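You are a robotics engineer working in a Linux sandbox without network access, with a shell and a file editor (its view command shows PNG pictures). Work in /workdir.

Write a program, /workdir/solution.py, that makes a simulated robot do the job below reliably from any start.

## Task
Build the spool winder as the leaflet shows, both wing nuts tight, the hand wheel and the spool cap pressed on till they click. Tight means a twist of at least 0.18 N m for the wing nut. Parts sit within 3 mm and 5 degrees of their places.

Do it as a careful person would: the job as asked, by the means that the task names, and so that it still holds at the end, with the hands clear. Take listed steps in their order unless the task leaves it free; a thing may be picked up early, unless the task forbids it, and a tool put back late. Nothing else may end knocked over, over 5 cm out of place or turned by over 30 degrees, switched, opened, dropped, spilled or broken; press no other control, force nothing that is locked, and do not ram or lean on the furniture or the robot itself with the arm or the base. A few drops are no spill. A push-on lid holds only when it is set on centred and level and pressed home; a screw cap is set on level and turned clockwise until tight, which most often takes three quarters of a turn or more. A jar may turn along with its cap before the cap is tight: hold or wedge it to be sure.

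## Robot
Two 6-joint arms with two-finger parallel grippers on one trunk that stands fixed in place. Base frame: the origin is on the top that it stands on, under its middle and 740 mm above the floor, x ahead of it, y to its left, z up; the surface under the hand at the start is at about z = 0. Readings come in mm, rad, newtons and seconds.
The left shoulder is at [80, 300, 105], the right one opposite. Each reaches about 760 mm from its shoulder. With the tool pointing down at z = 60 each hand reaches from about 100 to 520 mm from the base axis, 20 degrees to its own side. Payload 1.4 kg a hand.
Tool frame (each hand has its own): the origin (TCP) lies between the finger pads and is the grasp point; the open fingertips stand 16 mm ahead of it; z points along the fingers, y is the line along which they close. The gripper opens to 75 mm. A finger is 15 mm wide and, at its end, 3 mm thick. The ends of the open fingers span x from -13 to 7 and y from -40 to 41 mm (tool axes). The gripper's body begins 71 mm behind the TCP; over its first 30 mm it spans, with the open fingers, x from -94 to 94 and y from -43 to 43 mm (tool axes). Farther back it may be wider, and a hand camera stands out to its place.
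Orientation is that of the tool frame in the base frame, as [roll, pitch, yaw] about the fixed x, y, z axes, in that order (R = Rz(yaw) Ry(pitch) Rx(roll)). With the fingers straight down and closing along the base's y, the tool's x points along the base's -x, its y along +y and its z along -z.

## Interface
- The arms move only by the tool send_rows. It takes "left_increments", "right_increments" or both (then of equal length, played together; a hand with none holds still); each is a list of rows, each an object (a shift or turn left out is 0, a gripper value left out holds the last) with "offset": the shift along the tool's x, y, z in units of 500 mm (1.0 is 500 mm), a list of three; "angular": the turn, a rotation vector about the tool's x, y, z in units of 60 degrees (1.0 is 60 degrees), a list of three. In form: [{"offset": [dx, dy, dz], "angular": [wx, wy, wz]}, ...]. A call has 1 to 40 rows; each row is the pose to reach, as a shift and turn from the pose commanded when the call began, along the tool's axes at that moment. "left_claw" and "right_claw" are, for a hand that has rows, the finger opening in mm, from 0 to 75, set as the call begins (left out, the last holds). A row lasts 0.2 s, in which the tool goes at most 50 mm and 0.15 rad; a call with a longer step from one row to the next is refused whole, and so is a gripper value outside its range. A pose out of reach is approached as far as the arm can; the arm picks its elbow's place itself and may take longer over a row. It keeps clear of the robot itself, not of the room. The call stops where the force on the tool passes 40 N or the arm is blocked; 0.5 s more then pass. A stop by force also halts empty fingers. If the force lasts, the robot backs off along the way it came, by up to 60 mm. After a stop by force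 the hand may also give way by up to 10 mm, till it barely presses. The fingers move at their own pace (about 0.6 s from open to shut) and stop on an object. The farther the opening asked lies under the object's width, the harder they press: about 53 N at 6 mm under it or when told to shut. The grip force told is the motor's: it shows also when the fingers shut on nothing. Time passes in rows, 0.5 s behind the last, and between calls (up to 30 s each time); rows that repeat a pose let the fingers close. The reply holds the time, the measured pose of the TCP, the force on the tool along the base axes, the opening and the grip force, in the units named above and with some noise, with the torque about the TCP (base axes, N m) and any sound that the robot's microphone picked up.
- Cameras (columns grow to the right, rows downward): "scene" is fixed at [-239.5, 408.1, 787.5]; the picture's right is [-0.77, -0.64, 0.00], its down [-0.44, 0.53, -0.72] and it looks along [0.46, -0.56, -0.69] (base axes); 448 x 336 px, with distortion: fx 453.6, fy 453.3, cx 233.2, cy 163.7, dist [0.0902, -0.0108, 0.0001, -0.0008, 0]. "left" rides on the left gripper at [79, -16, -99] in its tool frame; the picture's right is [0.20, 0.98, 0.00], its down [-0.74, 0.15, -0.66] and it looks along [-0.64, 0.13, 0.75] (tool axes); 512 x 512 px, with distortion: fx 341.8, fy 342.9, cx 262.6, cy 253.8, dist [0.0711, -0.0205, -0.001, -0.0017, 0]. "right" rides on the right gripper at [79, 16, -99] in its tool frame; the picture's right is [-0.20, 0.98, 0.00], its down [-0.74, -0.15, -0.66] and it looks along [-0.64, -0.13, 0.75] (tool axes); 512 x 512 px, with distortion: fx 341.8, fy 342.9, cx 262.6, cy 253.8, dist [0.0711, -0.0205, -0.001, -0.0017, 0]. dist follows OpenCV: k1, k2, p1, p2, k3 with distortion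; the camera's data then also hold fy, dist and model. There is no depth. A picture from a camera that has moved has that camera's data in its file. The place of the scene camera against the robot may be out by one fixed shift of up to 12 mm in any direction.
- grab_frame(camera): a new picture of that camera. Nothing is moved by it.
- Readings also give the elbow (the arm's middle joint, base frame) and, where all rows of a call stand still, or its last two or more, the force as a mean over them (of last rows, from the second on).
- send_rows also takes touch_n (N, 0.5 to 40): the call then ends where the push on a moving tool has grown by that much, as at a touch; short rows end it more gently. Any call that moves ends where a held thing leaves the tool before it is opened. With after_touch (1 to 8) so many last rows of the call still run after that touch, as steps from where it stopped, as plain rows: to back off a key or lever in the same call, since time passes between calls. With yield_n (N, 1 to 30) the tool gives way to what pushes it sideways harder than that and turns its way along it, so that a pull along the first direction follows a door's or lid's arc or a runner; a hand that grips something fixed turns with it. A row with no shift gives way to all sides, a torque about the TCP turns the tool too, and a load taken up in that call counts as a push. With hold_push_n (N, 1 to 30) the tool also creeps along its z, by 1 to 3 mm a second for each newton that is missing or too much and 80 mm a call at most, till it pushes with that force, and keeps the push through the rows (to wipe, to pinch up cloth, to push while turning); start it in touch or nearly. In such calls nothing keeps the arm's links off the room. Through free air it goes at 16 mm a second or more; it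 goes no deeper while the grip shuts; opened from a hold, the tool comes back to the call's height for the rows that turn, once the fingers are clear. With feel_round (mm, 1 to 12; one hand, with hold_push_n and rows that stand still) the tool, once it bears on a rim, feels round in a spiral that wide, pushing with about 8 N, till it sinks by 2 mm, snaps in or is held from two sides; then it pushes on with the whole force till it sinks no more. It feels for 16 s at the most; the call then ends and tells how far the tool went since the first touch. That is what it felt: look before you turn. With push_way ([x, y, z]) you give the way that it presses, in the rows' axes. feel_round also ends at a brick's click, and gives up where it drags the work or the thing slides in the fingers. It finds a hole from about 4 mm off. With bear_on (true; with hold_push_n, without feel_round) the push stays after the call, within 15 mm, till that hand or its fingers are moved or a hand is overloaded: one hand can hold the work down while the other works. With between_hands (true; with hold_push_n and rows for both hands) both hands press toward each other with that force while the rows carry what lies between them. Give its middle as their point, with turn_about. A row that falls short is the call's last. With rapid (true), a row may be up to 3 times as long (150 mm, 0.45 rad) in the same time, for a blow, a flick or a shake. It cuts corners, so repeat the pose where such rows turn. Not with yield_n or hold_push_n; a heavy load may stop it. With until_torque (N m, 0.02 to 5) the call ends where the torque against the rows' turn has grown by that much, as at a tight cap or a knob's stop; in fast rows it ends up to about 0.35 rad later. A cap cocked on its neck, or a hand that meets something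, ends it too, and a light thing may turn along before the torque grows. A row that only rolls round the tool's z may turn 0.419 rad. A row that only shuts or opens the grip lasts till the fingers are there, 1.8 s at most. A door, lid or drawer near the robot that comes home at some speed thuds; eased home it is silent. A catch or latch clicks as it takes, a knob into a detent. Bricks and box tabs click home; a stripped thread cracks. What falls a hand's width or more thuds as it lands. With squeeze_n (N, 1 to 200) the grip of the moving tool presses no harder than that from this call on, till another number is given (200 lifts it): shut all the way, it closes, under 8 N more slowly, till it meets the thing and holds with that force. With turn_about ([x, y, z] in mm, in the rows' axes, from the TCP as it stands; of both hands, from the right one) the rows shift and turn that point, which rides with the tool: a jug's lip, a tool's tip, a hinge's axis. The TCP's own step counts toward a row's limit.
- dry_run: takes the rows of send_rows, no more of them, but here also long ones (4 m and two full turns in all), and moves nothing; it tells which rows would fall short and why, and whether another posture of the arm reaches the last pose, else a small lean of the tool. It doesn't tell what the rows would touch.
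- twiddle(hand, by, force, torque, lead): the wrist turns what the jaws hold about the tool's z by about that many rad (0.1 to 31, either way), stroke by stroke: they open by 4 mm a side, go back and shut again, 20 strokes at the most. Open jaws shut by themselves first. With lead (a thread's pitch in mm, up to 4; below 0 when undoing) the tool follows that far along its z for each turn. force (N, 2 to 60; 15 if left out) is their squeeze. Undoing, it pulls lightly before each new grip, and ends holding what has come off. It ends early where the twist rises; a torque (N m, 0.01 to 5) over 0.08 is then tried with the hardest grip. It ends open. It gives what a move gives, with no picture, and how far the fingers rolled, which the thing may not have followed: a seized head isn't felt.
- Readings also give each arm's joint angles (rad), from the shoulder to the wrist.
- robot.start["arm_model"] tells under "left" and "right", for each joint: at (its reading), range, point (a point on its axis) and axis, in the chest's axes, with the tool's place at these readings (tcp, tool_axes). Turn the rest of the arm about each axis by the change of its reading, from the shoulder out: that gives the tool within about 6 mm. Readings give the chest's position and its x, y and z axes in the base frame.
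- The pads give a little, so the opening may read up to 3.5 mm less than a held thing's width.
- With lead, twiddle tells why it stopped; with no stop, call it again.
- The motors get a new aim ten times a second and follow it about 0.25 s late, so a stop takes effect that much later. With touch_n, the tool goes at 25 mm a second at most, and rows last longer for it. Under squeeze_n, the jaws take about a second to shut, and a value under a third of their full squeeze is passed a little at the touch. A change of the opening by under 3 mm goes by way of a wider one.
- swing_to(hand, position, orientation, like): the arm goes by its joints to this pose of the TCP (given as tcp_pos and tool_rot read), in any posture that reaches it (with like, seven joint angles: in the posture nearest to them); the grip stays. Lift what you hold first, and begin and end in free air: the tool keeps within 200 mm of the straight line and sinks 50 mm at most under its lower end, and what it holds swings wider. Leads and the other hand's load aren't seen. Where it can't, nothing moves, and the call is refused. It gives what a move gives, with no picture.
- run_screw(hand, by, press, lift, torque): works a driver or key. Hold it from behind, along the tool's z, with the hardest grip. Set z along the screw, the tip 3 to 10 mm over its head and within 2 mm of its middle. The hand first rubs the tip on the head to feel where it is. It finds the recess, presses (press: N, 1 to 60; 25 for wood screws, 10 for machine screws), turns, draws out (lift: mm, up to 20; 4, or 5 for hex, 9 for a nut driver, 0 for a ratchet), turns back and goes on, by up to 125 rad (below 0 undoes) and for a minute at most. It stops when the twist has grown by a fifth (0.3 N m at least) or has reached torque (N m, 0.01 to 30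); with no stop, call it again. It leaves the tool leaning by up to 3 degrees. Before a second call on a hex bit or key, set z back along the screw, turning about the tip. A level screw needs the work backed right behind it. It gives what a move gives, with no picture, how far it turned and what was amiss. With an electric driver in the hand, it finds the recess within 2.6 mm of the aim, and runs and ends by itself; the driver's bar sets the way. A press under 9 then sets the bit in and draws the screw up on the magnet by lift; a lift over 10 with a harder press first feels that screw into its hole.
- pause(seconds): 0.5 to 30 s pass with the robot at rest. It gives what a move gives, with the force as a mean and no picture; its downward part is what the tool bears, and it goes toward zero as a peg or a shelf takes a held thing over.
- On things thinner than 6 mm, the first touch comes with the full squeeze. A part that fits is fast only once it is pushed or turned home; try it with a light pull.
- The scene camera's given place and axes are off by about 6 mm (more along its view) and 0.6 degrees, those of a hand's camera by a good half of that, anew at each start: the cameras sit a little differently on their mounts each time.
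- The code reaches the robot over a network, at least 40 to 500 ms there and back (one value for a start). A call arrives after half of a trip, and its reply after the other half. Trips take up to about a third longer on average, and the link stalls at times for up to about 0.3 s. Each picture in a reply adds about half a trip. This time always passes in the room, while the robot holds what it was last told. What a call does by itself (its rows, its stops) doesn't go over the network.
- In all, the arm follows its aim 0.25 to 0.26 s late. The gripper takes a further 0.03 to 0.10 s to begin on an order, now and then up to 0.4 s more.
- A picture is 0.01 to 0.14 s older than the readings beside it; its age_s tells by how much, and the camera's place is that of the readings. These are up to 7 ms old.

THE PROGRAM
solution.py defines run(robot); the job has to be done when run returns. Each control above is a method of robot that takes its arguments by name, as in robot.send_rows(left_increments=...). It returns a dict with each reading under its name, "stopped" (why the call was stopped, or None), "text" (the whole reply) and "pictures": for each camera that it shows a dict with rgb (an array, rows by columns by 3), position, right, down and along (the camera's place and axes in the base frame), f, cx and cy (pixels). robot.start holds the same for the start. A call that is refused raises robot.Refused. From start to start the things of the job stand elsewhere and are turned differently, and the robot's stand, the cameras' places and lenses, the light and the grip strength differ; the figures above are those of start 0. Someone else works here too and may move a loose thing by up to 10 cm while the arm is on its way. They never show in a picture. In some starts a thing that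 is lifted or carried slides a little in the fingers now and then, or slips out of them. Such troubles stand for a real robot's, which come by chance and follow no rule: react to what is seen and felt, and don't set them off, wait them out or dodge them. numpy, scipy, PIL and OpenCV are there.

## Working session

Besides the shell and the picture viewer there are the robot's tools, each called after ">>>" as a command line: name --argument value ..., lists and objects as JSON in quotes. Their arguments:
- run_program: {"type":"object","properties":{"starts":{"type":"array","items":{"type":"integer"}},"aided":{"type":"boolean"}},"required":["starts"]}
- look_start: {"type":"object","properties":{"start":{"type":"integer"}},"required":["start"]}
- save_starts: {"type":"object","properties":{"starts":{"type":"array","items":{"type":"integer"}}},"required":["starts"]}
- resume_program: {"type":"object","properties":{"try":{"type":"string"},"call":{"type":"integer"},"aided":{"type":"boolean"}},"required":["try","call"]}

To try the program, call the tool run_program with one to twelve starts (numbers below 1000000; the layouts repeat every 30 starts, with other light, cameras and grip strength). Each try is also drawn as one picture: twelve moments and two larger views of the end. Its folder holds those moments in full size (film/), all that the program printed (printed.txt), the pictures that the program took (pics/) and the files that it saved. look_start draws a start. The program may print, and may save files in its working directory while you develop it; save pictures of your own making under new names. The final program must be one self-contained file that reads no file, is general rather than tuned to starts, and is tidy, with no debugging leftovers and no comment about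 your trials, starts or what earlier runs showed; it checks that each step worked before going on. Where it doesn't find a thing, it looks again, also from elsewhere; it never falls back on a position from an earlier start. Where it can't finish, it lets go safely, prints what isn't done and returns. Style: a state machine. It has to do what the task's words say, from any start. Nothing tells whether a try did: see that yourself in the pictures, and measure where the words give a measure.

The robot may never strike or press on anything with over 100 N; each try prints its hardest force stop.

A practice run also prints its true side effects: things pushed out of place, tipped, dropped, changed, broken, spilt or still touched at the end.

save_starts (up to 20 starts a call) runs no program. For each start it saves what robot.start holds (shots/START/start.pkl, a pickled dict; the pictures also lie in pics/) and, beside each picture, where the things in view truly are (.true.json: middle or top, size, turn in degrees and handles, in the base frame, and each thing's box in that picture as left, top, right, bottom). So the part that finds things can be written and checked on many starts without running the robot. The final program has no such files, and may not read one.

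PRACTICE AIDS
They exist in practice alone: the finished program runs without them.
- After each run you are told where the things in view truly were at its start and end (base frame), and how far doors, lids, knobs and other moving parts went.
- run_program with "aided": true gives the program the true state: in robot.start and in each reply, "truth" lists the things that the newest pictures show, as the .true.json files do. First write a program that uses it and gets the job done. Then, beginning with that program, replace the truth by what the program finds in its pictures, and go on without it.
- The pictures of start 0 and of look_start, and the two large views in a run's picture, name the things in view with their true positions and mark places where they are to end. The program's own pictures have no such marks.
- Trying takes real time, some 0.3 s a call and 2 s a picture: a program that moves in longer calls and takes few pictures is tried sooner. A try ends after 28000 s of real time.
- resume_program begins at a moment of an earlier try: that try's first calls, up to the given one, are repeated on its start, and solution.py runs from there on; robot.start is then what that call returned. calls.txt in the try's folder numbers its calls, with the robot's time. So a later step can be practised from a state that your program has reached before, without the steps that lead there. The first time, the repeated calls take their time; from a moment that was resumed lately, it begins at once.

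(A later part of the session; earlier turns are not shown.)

```bash
cd /workdir; cat src/h_job.py
```

```text
# ---------------------------------------------------------------- the job

# Radius, bearing, height, tilt and yaw of the poses from which each arm looks over the bench.
SURVEY = [(390, -45, 175, 15, 0), (390, -15, 175, 15, 0), (390, 15, 175, 15, 0), (390, 45, 175, 15, 0),
          (290, 60, 155, 0, 20), (280, 35, 160, -12, 85), (290, 20, 155, 0, 10), (280, 0, 160, -12, -85),
          (290, -20, 155, 0, -10), (290, -60, 155, 0, 0), (165, -70, 155, 0, 0), (165, -25, 155, 0, 0),
          (165, 25, 155, 0, 0), (165, 70, 155, 0, 0), (230, 30, 240, 22, 0)]
PARKED = (220, -45, 150)
GAP = 4.0               # height over the mouth at which a part is lined up
SEATED = 1.3            # a part is home when it is less than this above its seat
PITCH = 1.0
TIGHT = 0.33            # N m beyond the twist of a nut that runs freely
PATIENCE = 12           # setbacks allowed in one step


class Builder:
    """The state machine. Each state is a method that returns the next one."""

    def __init__(self, robot):
        self.robot, self.arms = robot, [Arm(robot, hand) for hand in SIDE]
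        self.todo = list(LEAFLET)
        self.room = self.base = self.lost = None
        self.arm, self.part, self.grasp = self.arms[-1], None, None
        self.holding, self.spot = False, None
        self.turn = self.level = self.stroke_end = 0.0
        self.free_twists = []
        self.setbacks, self.failed, self.doubted = 0, [], []

    def advance(self, state):
        try:
            return state()
        except (Setback, self.robot.Refused) as trouble:
            print(f"{state.__name__}: {trouble}")
            trace('SETBACK', state.__name__, trouble)  # DEV
            self.setbacks += 1
            if state == self.finish:
                return None
            if state == self.give_up:
                return self.finish
            return self.recover if self.setbacks <= PATIENCE else self.give_up

    # ------------------------------------------------------------ helpers

    @property
    def step(self):
        return self.todo[0]

    def over_seat(self, level, turn=None):
        """The tool pose that holds the part over its seat, with its underside at a level."""
        return self.base.frame @ self.step.frame(self.turn if turn is None else turn, level) @ self.grasp

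    def on_base(self):
        """The frame of the held part on the base."""
        return inverse(self.base.frame) @ self.arm.tool @ inverse(self.grasp)

    def height(self):
        return self.on_base()[2, 3]

    def has_part(self):
        return abs(self.arm.opening + 1.4 - HOLDS[self.part.kind].width) < 3

    def load(self):
        """Points of what the hand holds, in the tool frame."""
        return apply(inverse(self.grasp), self.part.kind.skin) if self.holding else np.zeros((0, 3))

    def rise(self):
        arm = self.arm
        arm.play(arm.line(self.room.aloft(arm, arm.tool, arm.opening, self.load()), 25))

    def travel(self, target, opening=None):
        arm = self.arm
        if opening and arm.tool[2, 3] < TRAVEL_LEVEL:
            self.rise()
        route = self.room.route(arm, target, opening or arm.opening, self.load())
        arm.play(route + arm.shake(arm.joints(target), rows=5), opening)

    def park(self):
        self.travel(around(self.arm.hand, *PARKED))

    def change_to(self, arm):
        if arm is not self.arm:
            self.park()
            self.arm = arm

    def see_base(self, view, *in_front):
        """Follows the base, which slides easily, in a picture taken over the seat."""
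        seat = apply(self.base.frame, (self.step.x, self.step.y, 0))
        old = self.base.frame  # DEV
        frame, share = track(view, self.base, seat, [*in_front, *self.room.others(self.base)])
        trace('   base', apply(frame, (self.step.x, self.step.y, 0)) - seat, 'yaw %.2f' % (wrap(yaw_of(frame) - yaw_of(old)) / DEG), 'z %.2f' % frame[2, 3], round(share, 2))  # DEV
        if share < 0.45:
            keep(view, 'baselost', self.base)  # DEV
            self.lost = self.base
            raise Setback("the base is not where it was")
        self.base.frame = frame

    def see_on_seat(self, view, level, reach):
        """The level at which a picture shows the part on the axis of its seat, and the share of its edges."""
        part = Body(self.step.kind, self.base.frame @ self.step.frame(self.turn, level))
        frame, share = fit(view, part, (0.1, 0.1, 2, 0, 0, 0.05 * (part.kind.period > 0)), [self.base],
                           search=np.arange(-min(reach, 2), reach + 0.1, 0.25)[:, None] * UP)
        trace('   on seat', apply(inverse(self.base.frame @ self.step.frame(0)), frame[:3, 3]), round(share, 2)); keep(view, 'seat', Body(part.kind, frame), self.base)  # DEV
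        return (inverse(self.base.frame) @ frame)[2, 3], share

    def see_in_hand(self, view, level=None):
        """Measures the grasp anew; a part that rests on something is known to be at that level."""
        part, axes = self.part, rz(yaw_of(view.tool @ pose(rz(np.pi / 2))) - np.pi / 2)
        part.frame = view.tool @ inverse(self.grasp)
        old = part.frame  # DEV
        spread = np.array([1, 0.4, 0.4, 0.003, 0.006, 0.05 * (part.kind in (BRIDGE, WHEEL))])
        if level is not None:
            part.frame, spread[2] = shift(z=level - (inverse(self.base.frame) @ part.frame)[2, 3]) @ part.frame, 0.1
        frame, share = fit(view, part, spread, axes=axes, search=np.arange(-5, 5.1, 0.5)[:, None] * (1, 0, 0))
        trace('   in hand', (frame[:3, 3] - old[:3, 3]) @ axes, rotvec(frame @ inverse(old)) @ axes / DEG, round(share, 2)); keep(view, 'hand', Body(part.kind, frame))  # DEV
        if share > 0.35:
            part.frame, self.grasp = frame, inverse(frame) @ view.tool

    def landing(self):
        """By how much the part would miss the mouth if only the shoulder sank, the gap, and its rates by joint."""
        arm, step = self.arm, self.step
        bottom = (arm.tool @ inverse(self.grasp))[:3, 3]
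        rates = jacobian(arm.hand, arm.q + arm.model.errors[:6])
        rates = rates[:3] + np.cross(rates[3:].T, bottom - arm.tool[:3, 3]).T
        miss = bottom - apply(self.base.frame, (step.x, step.y, step.mouth - 0.5))
        return miss - rates[:, 1] * miss[2] / rates[2, 1], miss[2] - 0.5, rates

    def sink(self):
        """Jiggles the part down, a few mm at a time, till it is home or stays put."""
        arm, before = self.arm, np.inf
        while self.step.z + SEATED < self.height() < before - 1.5:
            before = self.height()
            path = arm.line(self.over_seat(max(before - 6, self.step.z - 3)), 2, lead=0.5)
            arm.play([q + 0.4 * SHAKE * (-1) ** i for i, q in enumerate(path)] + path[-1:])
            trace('   sunk', self.on_base()[:3, 3] - self.step.frame(0)[:3, 3], arm.reply[arm.hand + '_force'])  # DEV

    def stroke(self, start, end, pace, lift=0.0):
        """Joint angles that take the hand round the stud, by `pace` radians a row."""
        turns = np.linspace(start, end, int(abs(end - start) / pace) + 2)
        return self.arm.follow([self.over_seat(self.level + lift, turn) for turn in turns])

    def ease_off(self, force):
        self.arm.play([self.arm.bearing_down(self.arm.q, share * force) for share in (0.7, 0.4, 0.15)]
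                      + self.arm.shake(self.arm.q, 0.5, 3))

    # ------------------------------------------------------------ finding and choosing

    def survey(self):
        """Looks over the whole bench, calibrates the arms and takes stock."""
        views = []
        for arm in self.arms:
            for spot in SURVEY:
                arm.swing(backward(arm.hand, around(arm.hand, *spot)))
                views.append(arm.look())
            arm.swing(backward(arm.hand, around(arm.hand, *PARKED)))
        models, miss = calibrate(views)
        trace('calibrated', round(miss, 2)); keep_survey(views, models)  # DEV
        if miss > 1.0:
            raise Setback("the pictures of the bench do not agree")
        for arm in self.arms:
            arm.model = models[arm.hand]
        wanted = [BASE, HOLDER] + [step.kind for step in LEAFLET if step.kind is not AXLE]
        bodies = take_stock(views, wanted, ROBOT_PARTS)
        for holder in [body for body in bodies if body.kind is HOLDER]:
            bodies += axles_in(holder, views)
        if not {BASE, HOLDER} <= {body.kind for body in bodies}:
            raise Setback("the base or the axles are not in sight")
        self.room, self.base = Room(views, bodies), next(body for body in bodies if body.kind is BASE)
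        return self.choose

    def search(self):
        """Looks for a thing round the place where it was, and then all over the bench."""
        lost, views, room = self.lost, [], self.room
        near = lost.place[:2] + [[-140], [140]]
        ground = ground_grid(near)[::8, ::8]
        lookouts = [(arm, backward(arm.hand, around(arm.hand, *spot))) for arm, spot in product(self.arms, SURVEY)
                    if not self.holding or (arm is self.arm and spot[0] > 200)]
        known = room.others(lost, *room.carried_by(lost)) + ROBOT_PARTS + self.doubted[:-1]
        nearest = best_lookouts([arm.model.camera(q) for arm, q in lookouts], ground)
        for chosen, area in ((nearest, near), (sorted(set(range(len(lookouts))) - set(nearest)), BENCH_AREA)):
            for arm, q in (lookouts[i] for i in chosen):
                self.change_to(arm)
                self.travel(arm.model.tool(q), None if self.holding else FULLY_OPEN)
                views.append(arm.look())
                keep(views[-1], 'search')  # DEV
            for found in take_stock(views, [lost.kind], known, area):
                trace('found', lost.kind.name, found.place, 'moved', found.place - lost.place)  # DEV
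                room.put(lost, found.frame)
                self.lost = None
                return self.recover
        raise Setback(f"the {lost.kind.name} is nowhere to be seen")

    def choose(self):
        """Picks the part, arm and grasp for the next step."""
        if not self.todo:
            return self.finish
        step = self.step
        if not step.turns:
            return self.read_square
        planners = [Planner(self.room, self.arms, body, self.failed)
                    for body in self.room.bodies if body.kind is step.kind]
        if not planners:
            self.lost = Body(step.kind, self.base.frame)
            return self.search
        ways = [[self.base.frame @ frame for frame in step.way(turn)] for turn in step.turns]
        move, self.spot = cheapest(planner.direct(planner.part.frame, ways) for planner in planners), None
        if not move.arm:
            move = cheapest(planner.by_way_of_bench(ways) for planner in planners)
            if not move.arm:
                raise Setback(f"there is no way to take the {step.kind.name} to its seat")
            self.spot = move.way[-1]
        self.change_to(move.arm)
        self.part, self.grasp, self.turn = move.part, move.grasp, yaw_of(inverse(self.base.frame) @ move.way[0])
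        trace('==', step.kind.name, move.arm.hand, self.part.place, 'cost', round(move.cost, 1), 'tilt', round(np.degrees(np.arcsin(-self.grasp[2, 0]))), 'turn', round(self.turn / DEG), '' if self.spot is None else f'FERRY {self.spot[:2, 3]}')  # DEV
        return self.approach

    def read_square(self):
        """Looks how the square end of the crank is turned, since the hand wheel has to match it."""
        step = self.step
        square = Body(SQUARE, self.base.frame @ step.frame(0))
        move = Planner(self.room, self.arms, Body(CAP, square.frame)).viewing()
        self.change_to(move.arm)
        self.travel(move.way[0] @ move.grasp, FULLY_OPEN)
        view = self.arm.look()
        self.see_base(view)
        frame, share = max((fit(view, Body(SQUARE, self.base.frame @ step.frame(turn)), (0.4, 0.4, 0.2, 0, 0, 0.2))
                            for turn in np.arange(0, 90, 7.5) * DEG), key=lambda result: result[1])
        turn = yaw_of(inverse(self.base.frame) @ frame)
        trace('square', round(turn / DEG, 1), round(share, 2)); keep(view, 'square', Body(SQUARE, frame))  # DEV
        self.todo[0] = replace(step, turns=tuple(turn + np.arange(4) * np.pi / 2))
        return self.choose

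    # ------------------------------------------------------------ fetching

    def approach(self):
        """Goes over the part and looks where exactly it is."""
        part, room, hold = self.part, self.room, HOLDS[self.part.kind]
        self.travel(shift(z=max(40, part.kind.height - hold.low + 10)) @ part.frame @ self.grasp, hold.wide)
        view, before = self.arm.look(), part.frame
        sought = next((body for body in room.bodies if part in room.carried_by(body)), part)
        frame, score = settle(sought, [view])
        start = frame if sought.kind in (NUT, WHEEL) else sought.frame
        frame, share = fit(view, Body(sought.kind, start), (3, 3, 0, 0, 0, 0.05 * (sought.kind.period > 2)),
                           room.others(sought), search=shifts_within(5, 0.5))
        trace('seen', frame[:3, 3] - sought.place, 'yaw %.1f' % (wrap(yaw_of(frame) - yaw_of(sought.frame)) / DEG), round(score, 2), round(share, 2)); keep(view, 'approach', Body(sought.kind, frame))  # DEV
        if share < 0.42:
            self.lost = sought
            self.doubted.append(replace(sought))
            raise Setback(f"the {sought.kind.name} is not where it was")
        room.put(sought, frame)
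        change = inverse(before) @ part.frame
        return self.pick if norm(change[:3, 3]) < 4 and abs(yaw_of(change)) < 15 * DEG else self.choose

    def pick(self):
        arm, part = self.arm, self.part
        self.failed.append(part.frame @ self.grasp)
        arm.go(part.frame @ self.grasp, 12)
        off = arm.tool[:3, 3] - (part.frame @ self.grasp)[:3, 3]
        if off[2] > 3.5:
            raise Setback("the fingers came down on something")
        arm.set_fingers(0)
        trace('closed', arm.opening, 'off', off, arm.tool[:3, 3] - (part.frame @ self.grasp)[:3, 3])  # DEV
        if not self.has_part():
            raise Setback(f"the fingers missed the {part.kind.name}")
        self.grasp = inverse(pose(self.grasp[:3, :3].T, apply(inverse(arm.tool), part.place) * (1, 0, 1)))
        self.room.bodies.remove(part)
        self.holding = True
        arm.play(arm.line(shift(z=16) @ arm.tool, 5))
        return self.carry

    def carry(self):
        self.check_grip()
        self.travel(self.over_seat(self.step.mouth + HOVER) if self.spot is None
                    else shift(z=HOVER) @ self.spot @ self.grasp)
        self.check_grip()
        return self.align if self.spot is None else self.set_down

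    def check_grip(self):
        self.part.frame = self.arm.tool @ inverse(self.grasp)
        if not self.has_part():
            keep(self.arm.look(), 'slipped')  # DEV
            raise Setback(f"the {self.part.kind.name} slipped out of the fingers")

    def set_down(self):
        """Stands the part on the bench, from where it can be taken with a better grasp."""
        arm = self.arm
        self.see_in_hand(arm.look())
        arm.go(shift(z=-0.7) @ self.spot @ self.grasp, 5)
        self.let_go()
        self.room.put(self.part, self.spot)
        return self.choose

    def let_go(self):
        arm = self.arm
        arm.set_fingers(max(HOLDS[self.part.kind].loose, arm.opening + 4))
        self.holding = False
        arm.play(arm.line(arm.raised(35), 8))

    # ------------------------------------------------------------ fitting

    def align(self):
        """Brings the part just over the mouth of its seat, with both in the picture."""
        arm, part = self.arm, self.part
        view = arm.look()
        self.see_in_hand(view)
        self.see_base(view, part)
        # After repeated misses the aim wanders round the place that the pictures give.
        aside = rz(2.4 * self.setbacks) @ (0.6 * np.sqrt(max(self.setbacks - 1, 0)), 0, 0)
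        _, _, rates = self.landing()
        arm.go(shift(*aside + rates[:, 1] * GAP / rates[2, 1]) @ self.over_seat(self.step.mouth), 6)
        for attempt in range(6):
            self.check_grip()
            self.see_base(arm.look(), part)
            miss, gap, rates = self.landing()
            trace('   miss', miss, 'gap', round(gap, 2))  # DEV
            if norm(miss - aside) < 0.5 + 0.08 * attempt:
                break
            q = np.where(WRIST, arm.q, arm.aim)
            q[3:5] -= np.linalg.solve(rates[:2, 3:5], (miss - aside)[:2])
            arm.play(arm.shake(q, WRIST))
        return self.insert

    def insert(self):
        """Lands the part in the mouth and works it down; where it hangs, it is lifted and turned a little."""
        arm, step = self.arm, self.step
        _, gap, rates = self.landing()
        landed = arm.aim.copy()
        landed[1] = arm.q[1] + FRICTION_LAG[1] - (gap + 4) / rates[2, 1]
        arm.play(np.linspace(arm.aim, landed, 8)[2:])
        trace('landed', round(self.height() - step.mouth, 2), arm.reply[arm.hand + '_force'])  # DEV
        self.check_grip()
        if step.kind is NUT:
            return self.start_thread
        for nudge in (1, -2, 1.5, 0):
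            self.sink()
            if self.height() < (step.mouth - 3 if step.clicks else step.z + SEATED):
                return self.press
            if not nudge or (self.height() > step.mouth - 2 and step.kind is not WHEEL):
                break
            level = self.height() + 3
            self.turn += nudge * step.nudge
            trace('   nudge', nudge)  # DEV
            arm.play(arm.line(shift(z=3) @ arm.tool))
            arm.go(self.over_seat(level))
        if step.kind is CAP and self.height() < step.mouth - 1.2:
            return self.press
        view = arm.look()
        self.check_grip()
        self.see_base(view, self.part)
        if self.height() > step.mouth - 2:
            self.see_in_hand(view, step.mouth)
        elif self.see_on_seat(view, step.z, 12)[0] < step.z + SEATED:
            return self.press
        raise Setback(f"the {step.kind.name} does not go down")

    def press(self):
        """Pushes the part home: lightly, or harder and harder till it clicks."""
        arm, step = self.arm, self.step
        for force in (8, 12, 16, 20, 24) if step.clicks else (4,):
            level = self.height()
            arm.play(arm.shake(arm.bearing_down(arm.joints(self.over_seat(level)), force), 0.7, 5))
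            trace('   pressed', force, self.on_base()[:3, 3] - step.frame(0)[:3, 3], arm.reply[arm.hand + '_force'], arm.clicked)  # DEV
            if arm.clicked:
                break
        self.ease_off(force)
        return self.release

    def release(self):
        self.turn = yaw_of(self.on_base())
        self.let_go()
        return self.verify

    def verify(self):
        """Looks whether the part lies on its seat, and ticks the step off."""
        step, view = self.step, self.arm.look()
        self.see_base(view, Body(step.kind, self.base.frame @ step.frame(self.turn)))
        level, share = self.see_on_seat(view, step.z, 12)
        trace('VERIFY', step.kind.name, round(level - step.z, 2), round(share, 2))  # DEV
        self.base.kind = joined(self.base.kind, step.kind, step.frame(self.turn))
        self.base.frame = upright(*self.base.place[:2], 0, yaw_of(self.base.frame))
        self.todo.pop(0)
        self.setbacks, self.failed, self.doubted = 0, [], []
        return self.choose

    # ------------------------------------------------------------ wing nuts

    def start_thread(self):
        """Gives the nut its first half turn and lets go once it is seen to sit on the stud."""
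        arm, step = self.arm, self.step
        self.level = step.mouth - 1.5
        arm.play(arm.shake(arm.bearing_down(arm.q, 3), 0.7))
        arm.play([arm.bearing_down(q, 3) for q in self.stroke(self.turn, self.turn - np.pi, 0.125)])
        self.ease_off(3)
        view = arm.look()
        self.check_grip()
        self.see_base(view, self.part)
        self.see_in_hand(view, self.level)
        trace('thread', self.on_base()[:3, 3] - step.frame(0)[:3, 3])  # DEV
        if norm(self.on_base()[:2, 3] - (step.x, step.y)) > 1.2:
            raise Setback("the wing nut is beside its stud")
        self.turn = yaw_of(self.on_base())
        self.let_go()
        return self.straddle

    def straddle(self):
        """Brings the open fingers down round the nut, in a posture that suits half turns."""
        arms = sorted(self.arms, key=lambda arm: arm is not self.arm)
        move = Planner(self.room, arms, self.part).winding(self.base.frame @ self.step.frame(0))
        if not move.arm:
            raise Setback("there is no room to turn the wing nut")
        self.change_to(move.arm)
        self.grasp, self.stroke_end = move.grasp, yaw_of(inverse(self.base.frame) @ move.way[-1])
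        self.turn, self.free_twists = self.stroke_start(), [0.05]
        trace('straddle', move.arm.hand, round(move.cost, 1), 'tilt', round(np.degrees(np.arcsin(-self.grasp[2, 0]))), round(self.turn / DEG), round(self.stroke_end / DEG))  # DEV
        self.travel(self.over_seat(self.level + 25), WING_SPAN)
        self.see_base(self.arm.look(), self.part)
        self.arm.go(self.over_seat(self.level + 0.5), 10)
        return self.regrip

    def stroke_start(self):
        """The turn of the nut, counted so that up to a half turn is left to the end of the stroke."""
        return self.stroke_end + 0.06 + (self.turn - self.stroke_end - 0.06) % np.pi

    def regrip(self):
        """Looks how far down the nut is and takes hold of it again."""
        arm, view = self.arm, self.arm.look()
        self.part.frame = self.base.frame @ self.step.frame(self.turn, self.level)
        self.see_base(view, self.part)
        level, share = self.see_on_seat(view, self.level, 1)
        if share < 0.3:
            raise Setback("the wing nut is not on its stud")
        self.level = max(level, self.step.z)
        off = self.on_base()[:3, 3] - (self.step.x, self.step.y, self.level)
        if norm(off) > 1.8:
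            arm.go(self.over_seat(self.level + 0.5))
        arm.set_fingers(0)
        trace('regrip', round(level - self.step.z, 2), off, arm.opening)  # DEV
        if not self.has_part():
            raise Setback("the fingers missed the wing nut")
        return self.wind if self.level > self.step.z + PITCH else self.tighten

    def wind(self):
        arm = self.arm
        arm.play([arm.bearing_down(q, 2.5) for q in self.stroke(self.turn, self.stroke_end, 0.125)])
        self.free_twists.append(arm.twist)
        trace('   wound', self.on_base()[:3, 3] - self.step.frame(0)[:3, 3], arm.twist)  # DEV
        return self.reach_back

    def tighten(self):
        """Turns on by small steps, bearing down so that the base stays put, till the nut holds back."""
        arm, force = self.arm, 13
        arm.play([arm.bearing_down(arm.q, share * force) for share in (0.25, 0.5, 0.75, 1)])
        turn, twists = self.turn, [0.0]
        while turn > self.stroke_end and np.mean(twists[-2:]) < TIGHT:
            before, turn = turn, max(turn - (4 if twists[-1] > 0.12 else 9) * DEG, self.stroke_end)
            arm.play([arm.bearing_down(q, force) for q in self.stroke(before, turn, 0.1)])
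            twists.append(arm.twist - np.median(self.free_twists))
            trace('   tighten %.0f' % (turn / DEG), '%.1f' % (yaw_of(self.on_base()) / DEG), self.on_base()[:3, 3] - self.step.frame(0)[:3, 3], ((arm.aim - arm.q) * 1e3).round(), arm.reply[arm.hand + '_force'], arm.reply[arm.hand + '_torque'])  # DEV
        self.ease_off(force)
        return self.release if np.mean(twists[-2:]) >= TIGHT else self.reach_back

    def reach_back(self):
        """Opens past the wings and goes back for the next half turn."""
        arm, turned = self.arm, self.turn - self.stroke_end
        arm.set_fingers(WING_SPAN)
        self.level, self.turn = self.level - PITCH * turned / (2 * np.pi), self.stroke_end + np.pi
        arm.play(self.stroke(self.stroke_end, self.turn, 0.125, lift=3)
                 + arm.shake(arm.joints(self.over_seat(self.level + 0.5)), rows=6))
        return self.regrip

    # ------------------------------------------------------------ setbacks and the end

    def recover(self):
        """Gets the hand into the open after a setback and decides where to go on."""
        if self.room is None:
            return self.survey
        arm = self.arm
        if self.holding and not self.has_part():
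            self.holding, self.lost = False, self.part
        if self.part and not self.holding:
            self.let_go()
        if arm.tool[2, 3] < TRAVEL_LEVEL:
            arm.play(arm.line(arm.raised(45), 4))
        self.rise()
        if arm.adrift:
            arm.swing(arm.q)
        if self.lost:
            return self.search
        return self.carry if self.holding else self.choose

    def give_up(self):
        return self.finish

    def finish(self):
        if self.todo:
            print("Not done:", ", ".join(step.kind.name for step in self.todo))
        if self.room:
            self.park()


def run(robot):
    builder = Builder(robot)
    state = builder.survey
    while state:
        state = builder.advance(state)
```

```bash
cd /workdir; cat src/c_shapes.py src/d_finding.py
```

```text
# ---------------------------------------------------------------- the parts


@dataclass(frozen=True)
class Solid:
    """An upright prism over a rounded rectangle; a bore is only its mouth, at `top`."""
    half_x: float
    half_y: float
    corner: float
    bottom: float
    top: float
    x: float = 0.0
    y: float = 0.0
    chamfer: float = 0.0
    colour: str = ""
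    bore: bool = False
    crisp: bool = True

    def outside(self, points):
        """Distance of points from the outline, seen from above; negative inside."""
        gap = np.abs(points[..., :2] - (self.x, self.y)) - (self.half_x - self.corner, self.half_y - self.corner)
        dx, dy = gap[..., 0], gap[..., 1]
        return np.hypot(np.maximum(dx, 0), np.maximum(dy, 0)) + np.minimum(np.maximum(dx, dy), 0) - self.corner

    def distance(self, points):
        return np.maximum(self.outside(points), np.maximum(points[..., 2] - self.top, self.bottom - points[..., 2]))

    @lru_cache(maxsize=None)
    def outline(self):
        """Points round the outline at z = 0, and their outward normals."""
        points, normals = [], []
        inner = np.array([self.half_x - self.corner, self.half_y - self.corner, 0])
        count = int(np.clip(1.3 * self.corner, 5, 16)) if self.corner > 1.5 else 0
        corners = [inner * signs for signs in ((1, 1, 0), (-1, 1, 0), (-1, -1, 0), (1, -1, 0), (1, 1, 0))]
        for quarter in range(4):
            for i in range(count):
                normals.append(rz((quarter + (i + 0.5) / count) * np.pi / 2)[:, 0])
                points.append(corners[quarter] + self.corner * normals[-1])
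            side = corners[quarter + 1] - corners[quarter]
            steps = int(2.5 * np.sqrt(norm(side)))
            for i in range(steps):
                normals.append(rz((quarter + 1) * np.pi / 2)[:, 0])
                points.append(corners[quarter] + self.corner * normals[-1] + side * (i + 0.5) / steps)
        return np.array(points) + (self.x, self.y, 0), np.array(normals)


def disc(radius, bottom, top, **more):
    return Solid(radius, radius, radius, bottom, top, **more)


def bore(radius, level, x=0.0, y=0.0):
    return disc(radius, level, level, x=x, y=y, bore=True)


@dataclass(frozen=True, eq=False)
class Kind:
    name: str
    colour: str
    solids: tuple
    period: float = 0.0     # turn after which it looks the same; 0 if it is round
    teeth: int = 0

    @cached_property
    def height(self):
        return max(solid.top for solid in self.solids)

    @cached_property
    def radius(self):
        return max(norm(solid.outline()[0]).max() for solid in self.solids)

    @cached_property
    def skin(self):
        """Points round the lower and upper rims of its solids."""
        return np.vstack([solid.outline()[0][::3] + level * UP
                          for solid in self.solids if not solid.bore for level in (solid.bottom, solid.top)])


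PLATE, ROW = 14.0, 18.0
AXLE_X, STUD_X, POST_Y = (-56.0, -16.0, 18.0, 52.0), (-100.0, 100.0), -38.0
HOLDER_X, SPARE_HOLE_X = (-31.0, 1.0, 33.0, 65.0), -65.0

BASE = Kind("base", "slate", (
    Solid(114.8, 53.8, 6, 0, PLATE), bore(5.05, PLATE, 0, POST_Y), *(bore(4.05, PLATE, x, ROW) for x in AXLE_X),
    *(disc(2.8, PLATE, 44.8, x=x, y=ROW, chamfer=0.9, colour="steel") for x in STUD_X)), period=2 * np.pi)
HOLDER = Kind("axle holder", "white", (
    Solid(82.9, 15.9, 4, 0, 14), bore(5.45, 14, SPARE_HOLE_X), *(bore(4.5, 14, x) for x in HOLDER_X)), period=np.pi)
AXLE = Kind("axle", "steel", (disc(3.95, 0, 34, chamfer=1),))
CRANK = Kind("crank gear", "red", (
    disc(27.5, 0, 10, crisp=False), disc(6.9, 10, 25), Solid(5, 5, 0, 25, 36, chamfer=1)), period=np.pi / 2, teeth=26)
SQUARE = Kind("crank square", "red", (Solid(5, 5, 0, 0, 10, chamfer=1),), period=np.pi / 2)
SMALL_IDLER = Kind("small idler", "yellow", (
    disc(15.5, 0, 10, crisp=False), disc(8.1, 10.2, 14.7, chamfer=0.4), bore(4.3, 14.7)), teeth=14)
LARGE_IDLER = Kind("large idler", "green", (
    disc(21.5, 0, 10, crisp=False), disc(8.1, 10.2, 14.7, chamfer=0.4), bore(4.3, 14.7)), teeth=20)
SPINDLE = Kind("spindle gear", "blue", (
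    disc(15.5, 0, 10, crisp=False), disc(6.9, 10, 58.8, chamfer=1), disc(4, 58.8, 66.7, chamfer=1)), teeth=14)
PILLAR = Kind("pillar", "white", (disc(8, 0, 15.5, chamfer=0.4), bore(3.3, 15.5)))
BRIDGE = Kind("bridge", "white", (
    Solid(110.7, 12.85, 4, 0, 7.9), *(bore(3.35, 7.9, x) for x in STUD_X),
    *(bore(r, 7.9, x) for r, x in zip((7.6, 4.6, 4.6, 7.6), AXLE_X)),
    Solid(3, 9, 0, 7, 7.91, x=-79, colour="red", crisp=False)), period=2 * np.pi)
NUT = Kind("wing nut", "steel", (
    disc(6.9, 0, 7, chamfer=1.3), bore(3.35, 7),
    *(Solid(half, 1.6, 0, low, high, x=side * x, crisp=False) for side in (-1, 1)
      for half, low, high, x in ((2, 3, 7, 9), (3, 7, 11, 10.6), (2.4, 11, 15.5, 12.9)))), period=np.pi)
COLLAR = Kind("collar", "orange", (disc(18, 0, 7.5, chamfer=0.4), bore(7.55, 7.5)))
WHEEL = Kind("hand wheel", "dark", (
    disc(28.1, 11.5, 18.8, chamfer=0.6), disc(12, 0, 11.5, crisp=False),
    disc(6.25, 18.8, 41, x=19, chamfer=1, colour="red"),
    *(bore(5.5, 18.8, 18 * np.cos(a), 18 * np.sin(a)) for a in np.arange(1, 6) * np.pi / 3)), period=2 * np.pi)
SPOOL = Kind("spool", "purple", (
    disc(28.9, 24.2, 25.8, chamfer=0.3), disc(28.9, 0, 1.6), disc(15, 1.6, 24.2, crisp=False), bore(7.6, 25.8)))
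CAP = Kind("spool cap", "blue", (disc(12.8, 0, 13, chamfer=1.1),))
POST = Kind("guide post", "green", (
    disc(7.9, 9.8, 47, chamfer=0.4), disc(4.7, 0, 9.8), disc(2.95, 47, 64, chamfer=0.8, colour="steel")))
ROLLER = Kind("guide roller", "yellow", (disc(11, 0, 13.5, chamfer=0.4), bore(3.3, 13.5)))


@dataclass(eq=False)
class Body:
    """A thing in the room; its frame has the origin under its middle and z up its axis."""
    kind: Kind
    frame: np.ndarray

    @property
    def place(self):
        return self.frame[:3, 3]

    def distance(self, points):
        local = apply(inverse(self.frame), points)
        return np.min([solid.distance(local) for solid in self.kind.solids if not solid.bore], 0)

    def hides(self, points, eye, margin):
        """Which points are behind this body, grown by the margin."""
        inward = inverse(self.frame)
        points, eye = apply(inward, points), apply(inward, eye)
        hidden = np.zeros(len(points), bool)
        rise = eye[2] - points[:, 2] + 1e-9
        for solid in self.kind.solids:
            if not solid.bore:
                enter = np.clip((solid.bottom - margin - points[:, 2]) / rise, 0, 1)
                leave = np.clip((solid.top + margin - solid.chamfer * (margin < 0) - points[:, 2]) / rise, 0, 1)
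                way = eye[:2] - points[:, :2]
                nearest = (((solid.x, solid.y) - points[:, :2]) * way).sum(1) / ((way * way).sum(1) + 1e-9)
                nearest = np.clip(nearest, np.minimum(enter, leave), np.maximum(enter, leave))
                crossing = points[:, :2] + np.array([enter, nearest, leave])[..., None] * way
                hidden |= (enter != leave) & (solid.outside(crossing).min(0) < margin)
        return hidden

    def edges(self, eye):
        """Points and directions of the edges that face the eye."""
        eye = apply(inverse(self.frame), eye)
        points, tangents = [], []
        for solid in self.kind.solids:
            if not solid.crisp:
                continue
            rim, normals = solid.outline()
            along = np.cross(UP, normals)
            facing = ((eye - rim) * normals).sum(1)
            inset = np.where(facing > 0, 1, facing + eye[2] - solid.top < 0)[:, None] * solid.chamfer
            points.append(rim - inset * normals + (solid.top - solid.chamfer + inset) * UP)
            tangents.append(along)
            if solid.bore:
                continue
            front = facing * (solid.top - solid.bottom) > 1.2 * norm(eye - rim)
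            points.append(rim[front] + solid.bottom * UP)
            tangents.append(along[front])
            towards = (eye - (solid.x, solid.y, 0)) * (1, 1, 0)
            if solid.corner == solid.half_x and norm(towards) > 1.5 * solid.corner:
                count = int(0.7 * (solid.top - solid.bottom) * norm(towards) / norm(eye))
                levels = np.linspace(solid.bottom, solid.top - solid.chamfer, count + 2)[1:-1, None] * UP
                for angle in np.arccos(solid.corner / norm(towards)) * np.array([1, -1]):
                    points.append((solid.x, solid.y, 0) + solid.corner * rz(angle) @ unit(towards) + levels)
                    tangents.append(np.tile(np.sign(angle) * UP, (count, 1)))
        return apply(self.frame, np.vstack(points)), np.vstack(tangents) @ self.frame[:3, :3].T


def visible(view, points, body, others):
    seen = view.sees(view.project(points)) & ~body.hides(points, view.eye, -0.3)
    sight = unit(body.place - view.eye)
    for other in others:
        size = body.kind.radius + body.kind.height + other.kind.radius + other.kind.height
        if norm(np.cross(other.place - view.eye, sight)) < size:
            seen &= ~other.hides(points, view.eye, 1.0) | (other.distance(points) < 1.0)
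    return seen


def fit(view, body, spread, others=(), axes=np.eye(3), search=np.zeros((1, 3))):
    """Moves a body's frame onto its edges in a picture; also gives the share of edges that were found.

    It first takes the best of the shifts in `search`; `spread` tells how far it may then
    shift along, and turn about, each of the given axes.
    """
    image = view.light()
    middle = apply(body.frame, min(body.kind.height / 2, 15) * UP)
    about = pose(axes, middle)
    stiffness = np.maximum(spread, 1e-6) ** -2.0
    start, change, moved, share = np.zeros(6), np.zeros(6), body, 0.0
    for reach in (0, 3, 2, 2):
        points, tangents = moved.edges(view.eye)
        seen = visible(view, points, moved, others)
        if seen.sum() < 8:
            return body.frame, 0.0
        points = points[seen]
        pixels, normals = edge_normals(view, points, tangents[seen])
        push = ((view.project(points + 0.01 * np.eye(3)[:, None]) - pixels) * normals).sum(2).T / 0.01
        slopes = np.hstack([push @ axes, np.cross(points - middle, push) @ axes])
        if reach:
            offset, contrast = find_edges(image, pixels, normals, reach)
            trust = ramp(contrast, 0, 0.2) ** 2 / (1 + (2 * offset / reach) ** 2) ** 2
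            change += np.linalg.solve((slopes.T * trust) @ slopes + np.diag(stiffness),
                                      slopes.T @ (trust * offset) - stiffness * change)
            share = np.mean((np.abs(offset) < 1.0) & (contrast > 0.08))
        else:
            offsets = search @ slopes[:, :3].T
            far = np.ceil(np.abs(offsets).max()) + 1
            profiles = np.tanh(edge_profiles(image, pixels, normals, far) / 0.4)
            support = profiles[np.arange(len(points)), np.round(2 * (offsets + far) + 1).astype(int)].mean(1)
            start[:3] = search[np.argmax(support * (1 - 0.01 * norm(search)))]
        moved = Body(body.kind, about @ twist(start + change) @ inverse(about) @ body.frame)
    return moved.frame, share


def track(view, body, pivot, others):
    """Like fit, for a large flat body that may also have slid a little or turned about a pivot."""
    spread = (2, 2, 0.4, 0.001, 0.001, 0.01)
    best = fit(view, body, spread, others, search=shifts_within(3, 0.5))
    for turn in sorted(np.arange(-12, 12.1, 1.5) * DEG, key=abs):
        if best[1] < 0.6:
            turned = Body(body.kind, pose(rz(turn), pivot) @ shift(*-pivot) @ body.frame)
            turned.frame, _ = fit(view, turned, spread, others, search=shifts_within(10, 1))
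            best = max(best, fit(view, turned, spread, others), key=lambda result: result[1])
    return best


def joined(whole, kind, seat):
    """The kind that results when a part is added at a seat; what can turn is taken as a blurred disc."""
    solids = []
    for solid in kind.solids:
        if kind is not BRIDGE and not solid.corner:
            solid = disc(norm(solid.outline()[0]).max(), solid.bottom, solid.top, crisp=False)
        x, y, z = apply(seat, (solid.x, solid.y, 0))
        solids.append(replace(solid, x=x, y=y, bottom=solid.bottom + z, top=solid.top + z,
                              colour=solid.colour or kind.colour))
    return replace(whole, solids=whole.solids + tuple(solids))


# ---------------------------------------------------------------- finding things

CELL = 2.5
BENCH_AREA = np.array([(20.0, -780.0), (700.0, 520.0)])
# Direction of each paint in log-colour space, its width, and the strength from which it counts.
PAINTS = {"red": (6, 17, 0.36), "orange": (39, 15, 0.34), "yellow": (78, 16, 0.37),
          "green": (140, 30, 0.22), "blue": (-125, 25, 0.27), "purple": (-60, 20, 0.2)}


@lru_cache(maxsize=40)
def smoothed(view):
    return cv2.GaussianBlur(view.rgb, (0, 0), 1.0)


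def likeness(colour, rgb):
    """How much balanced colours are of the named colour, from 0 to 1."""
    red, green, blue = np.moveaxis(np.log(rgb + 0.02), -1, 0)
    warmth, cast, light = red - blue, 2 * green - red - blue, rgb[..., 1]
    if colour in PAINTS:
        hue, width, strength = PAINTS[colour]
        off_hue = np.abs(wrap(np.arctan2(green - blue, red - green) / DEG - hue, 360))
        return ramp(off_hue, width + 5, width - 3) * ramp(np.hypot(green - blue, red - green) - strength, -0.06, 0.06)
    if colour == "bench":
        return ramp(warmth, 0.13, 0.19) * ramp(warmth, 0.62, 0.52) * ramp(np.abs(cast - 0.08), 0.2, 0.14)
    plain = ramp(np.abs(cast), 0.22, 0.14)
    if colour == "slate":
        return plain * ramp(warmth, 0.0, -0.06) * ramp(warmth, -0.42, -0.32) * ramp(light, 0.9, 0.8)
    grey = plain * ramp(warmth, 0.21, 0.13) * ramp(warmth, -0.16, -0.08)
    return grey * {"white": ramp(light, 0.35, 0.55), "dark": ramp(light, 0.8, 0.55), "steel": 1}[colour]


def ground_grid(area):
    return np.stack(np.meshgrid(*(np.arange(low, high, CELL) for low, high in area.T), 0.0, indexing="ij"), -1)[:, :, 0]


def mosaic(views, colour, level, area):
    """Evidence, from -1 to 1, for a colour on a level plane; 0 where nothing was seen."""
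    grid = ground_grid(area).astype(np.float32) + np.float32(level * UP)
    evidence, total = np.zeros((2,) + grid.shape[:2])
    for view in views:
        low, high = ((view.eye[:2] + 250 * view.camera[:2, 2] + [[-330], [330]] - area[0]) / CELL).clip(0).astype(int)
        window = slice(low[0], high[0]), slice(low[1], high[1])
        if grid[window].size:
            pixels = view.project(grid[window])
            seen = view.sees(pixels)
            weight = ((view.eye[2] - level) / norm(grid[window][seen] - view.eye)) ** 4
            if len(weight):
                evidence[window][seen] += weight * (2 * likeness(colour, sample(smoothed(view), pixels[seen]) * view.gain) - 1)
                total[window][seen] += weight
    return evidence / (total + 0.005)


def footprint_peaks(kind, views, area, count):
    """Frames at which the first solid of a kind fits the mosaic of its colour best."""
    solid = kind.solids[0]
    plate = solid.half_x > solid.half_y
    evidence = mosaic(views, kind.colour, solid.top if plate else 0.3 * solid.bottom + 0.7 * solid.top, area)
    half = CELL * np.ceil((np.hypot(solid.half_x, solid.half_y) + 10) / CELL)
    patch = ground_grid(np.array([(-half, -half), (half + 1, half + 1)]))
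    best, best_yaw = np.full(evidence.shape, -np.inf), np.zeros(evidence.shape)
    for yaw in np.arange(0, np.pi, 3 * DEG if plate else np.pi):
        gap = solid.outside(patch @ rz(yaw))
        inside, ring = gap < 0, (gap > 2) & (gap < 10)
        score = cv2.filter2D(np.float32(evidence), -1, np.float32(inside / inside.sum() - ring / ring.sum()),
                             borderType=cv2.BORDER_CONSTANT)
        best_yaw[score > best] = yaw
        best = np.maximum(best, score)
    grid, frames = ground_grid(area), []
    while len(frames) < count and best.max() > 0.3:
        peak = np.unravel_index(best.argmax(), best.shape)
        frames.append(pose(rz(best_yaw[peak]), grid[peak]))
        best[norm(grid - grid[peak]) < solid.half_x + 10] = 0
    return frames


def probes(body, eye):
    """Points near a body, grouped by what a ray from the eye through them should show."""
    middle = apply(body.frame, body.kind.height / 2 * UP)
    sight = unit(middle - eye)
    across = np.linalg.svd(sight[None])[2][1:]
    size = 1.15 * np.hypot(body.kind.radius, body.kind.height / 2) + 4
    steps = np.linspace(-size, size, int(np.clip(1.3 * size, 30, 110)))
    points = middle + np.array(np.meshgrid(steps, steps)).reshape(2, -1).T @ across
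    beyond = eye + 3 * (points - eye)
    near = body.hides(beyond, eye, 4.0)
    points, beyond = points[near], beyond[near]
    groups = {"around": ~body.hides(beyond, eye, 0.7), "bore": np.zeros(len(points), bool)}
    local, local_eye = apply(inverse(body.frame), points), apply(inverse(body.frame), eye)
    for solid in sorted(body.kind.solids, key=lambda s: (s.top, s.bore)):
        if solid.bore:
            way = (solid.top - local_eye[2]) / (local[:, 2:] - local_eye[2])
            name, hit = "bore", solid.outside(local_eye + way * (local - local_eye)) < 0
        else:
            alone = Body(replace(body.kind, solids=(solid,)), body.frame)
            name, hit = solid.colour or body.kind.colour, alone.hides(beyond, eye, -0.3)
        groups = {key: members & ~hit for key, members in groups.items()}
        groups[name] = groups.get(name, False) | hit
    return {name: points[members][::members.sum() // 200 + 1] for name, members in groups.items() if members.any()}


def resemblance(view, body, shifts):
    """For each shift of a body: how well the picture shows it there (up to 1), and how much of it is in view."""
    shown = {}
    for name, points in probes(body, view.eye).items():
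        pixels = view.project(points + shifts[:, None])
        shown[name] = sample(smoothed(view), pixels) * view.gain, view.sees(pixels)

    def mean(name, values, unseen=0.5):
        return ((values * shown[name][1]).sum(1) + unseen) / (shown[name][1].sum(1) + 1)

    colour = body.kind.colour
    inside, around = shown[colour][0], shown["around"][0]
    score = mean(colour, likeness(colour, inside)) - mean("around", likeness(colour, around))
    score *= 0.6 + 0.4 * mean("around", likeness("bench", around))
    if "red" in shown and colour != "red":
        score *= 0.4 + 0.6 * mean("red", likeness("red", shown["red"][0]))
    if "bore" in shown:
        darker = 1 - shown["bore"][0].max(-1) / mean(colour, inside.max(-1))[:, None]
        score *= 0.6 + 0.4 * mean("bore", ramp(darker, 0.0, 0.25))
    return score, shown[colour][1].mean(1)


def shifts_within(reach, step):
    steps = np.arange(-reach, reach + 0.01, step)
    return np.array(list(product(steps, steps, [0.0])))


def settle(body, views):
    """The frame near a body's own that its nearest pictures agree on most, and their agreement."""
    kind = body.kind
    rim = apply(body.frame, kind.solids[0].outline()[0] + kind.solids[0].top * UP)
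    worth = [view.sees(view.project(rim)).mean() ** 3 / norm(view.eye - body.place) for view in views]
    views = [views[i] for i in np.argsort(worth)[:-5:-1] if worth[i] > 1e-4]
    if kind.solids[0].half_x > kind.solids[0].half_y:
        rounds = [(np.add.outer(np.arange(0, kind.period, np.pi), (-DEG, 0, DEG)).ravel(), 4.5, 1.5, 3),
                  ((-0.4 * DEG, 0, 0.4 * DEG), 1, 1, 4)]
    elif kind in (NUT, WHEEL):
        rounds = [(np.arange(0, kind.period, 20 * DEG), 6, 2, 2), ((-7 * DEG, 0, 7 * DEG), 2, 1, 4)]
    else:
        rounds = [((0,), 2 * round(3 + kind.height / 9), 2, 2), ((0,), 2, 1, 4)]
    frame, best = body.frame, 0.0
    for turns, reach, step, used in rounds:
        shifts, start, best = shifts_within(reach, step), frame, 0.0
        for turn in turns:
            turned = Body(kind, start @ pose(rz(turn)))
            total, weights = np.zeros(len(shifts)), 0.02
            for view in views[:used]:
                score, in_view = resemblance(view, turned, shifts)
                weight = (in_view * 200 / norm(view.eye - turned.place)) ** 2
                total, weights = total + weight * score, weights + weight
            if (total / weights).max() > best:
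                best, frame = (total / weights).max(), shift(*shifts[(total / weights).argmax()]) @ turned.frame
        if best < 0.15:
            break
    return frame, best


def detect(kind, views, area=BENCH_AREA, count=5):
    """Upright things of a kind on the bench, as (agreement, frame), best first."""
    found = [settle(Body(kind, frame), views) for frame in footprint_peaks(kind, views, area, count)]
    return sorted(((score, frame) for frame, score in found), key=lambda hit: -hit[0])


def take_stock(views, wanted, known=(), area=BENCH_AREA):
    """Bodies for a list of kinds, as far as the pictures show them; no spot is claimed twice."""
    hits = [(score, kind, frame) for kind in dict.fromkeys(wanted)
            for score, frame in detect(kind, views, area, 3 + 3 * wanted.count(kind))]
    bodies = []
    for score, kind, frame in sorted(hits, key=lambda hit: -hit[0]):
        missing = wanted.count(kind) > sum(body.kind is kind for body in bodies)
        if missing and score > 0.35 and all(body.distance(frame[:3, 3] + 5 * UP) > 8 for body in [*known, *bodies]):
            bodies.append(Body(kind, frame))
    return bodies


def best_lookouts(cameras, ground, count=4):
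    """Indices of the few camera poses that between them show a patch of the bench best."""
    local = np.array([apply(inverse(camera), ground.reshape(-1, 3)) for camera in cameras])
    sight = local[..., :2] / np.maximum(local[..., 2:], 1)
    worth = (np.abs(sight + (0, 0.3)) < (0.65, 0.4)).all(2) / norm(local)
    chosen = []
    for _ in range(count):
        chosen.append(worth.sum(1).argmax())
        worth[:, worth[chosen[-1]] > 0] *= 0.3
        worth[chosen[-1]] = 0
    return sorted(set(chosen))


def axles_in(holder, views):
    """The axles of a full holder, whose one empty hole, dark against its rim, tells which way round it lies."""
    def shade(x):
        rings = apply(holder.frame @ shift(x, 0, 14), np.multiply.outer((0.6, 2.4), AXLE.solids[0].outline()[0]))
        shades = [np.divide(*np.median(sample(smoothed(view), view.project(rings))[..., 1] + 1.0, 1))
                  for view in views if view.sees(view.project(rings)).all()]
        return np.median(shades) if shades else 0.55

    if shade(SPARE_HOLE_X) > shade(-SPARE_HOLE_X):
        holder.frame = holder.frame @ pose(rz(np.pi))
    return [Body(AXLE, holder.frame @ shift(x, 0, 4)) for x in HOLDER_X]
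```

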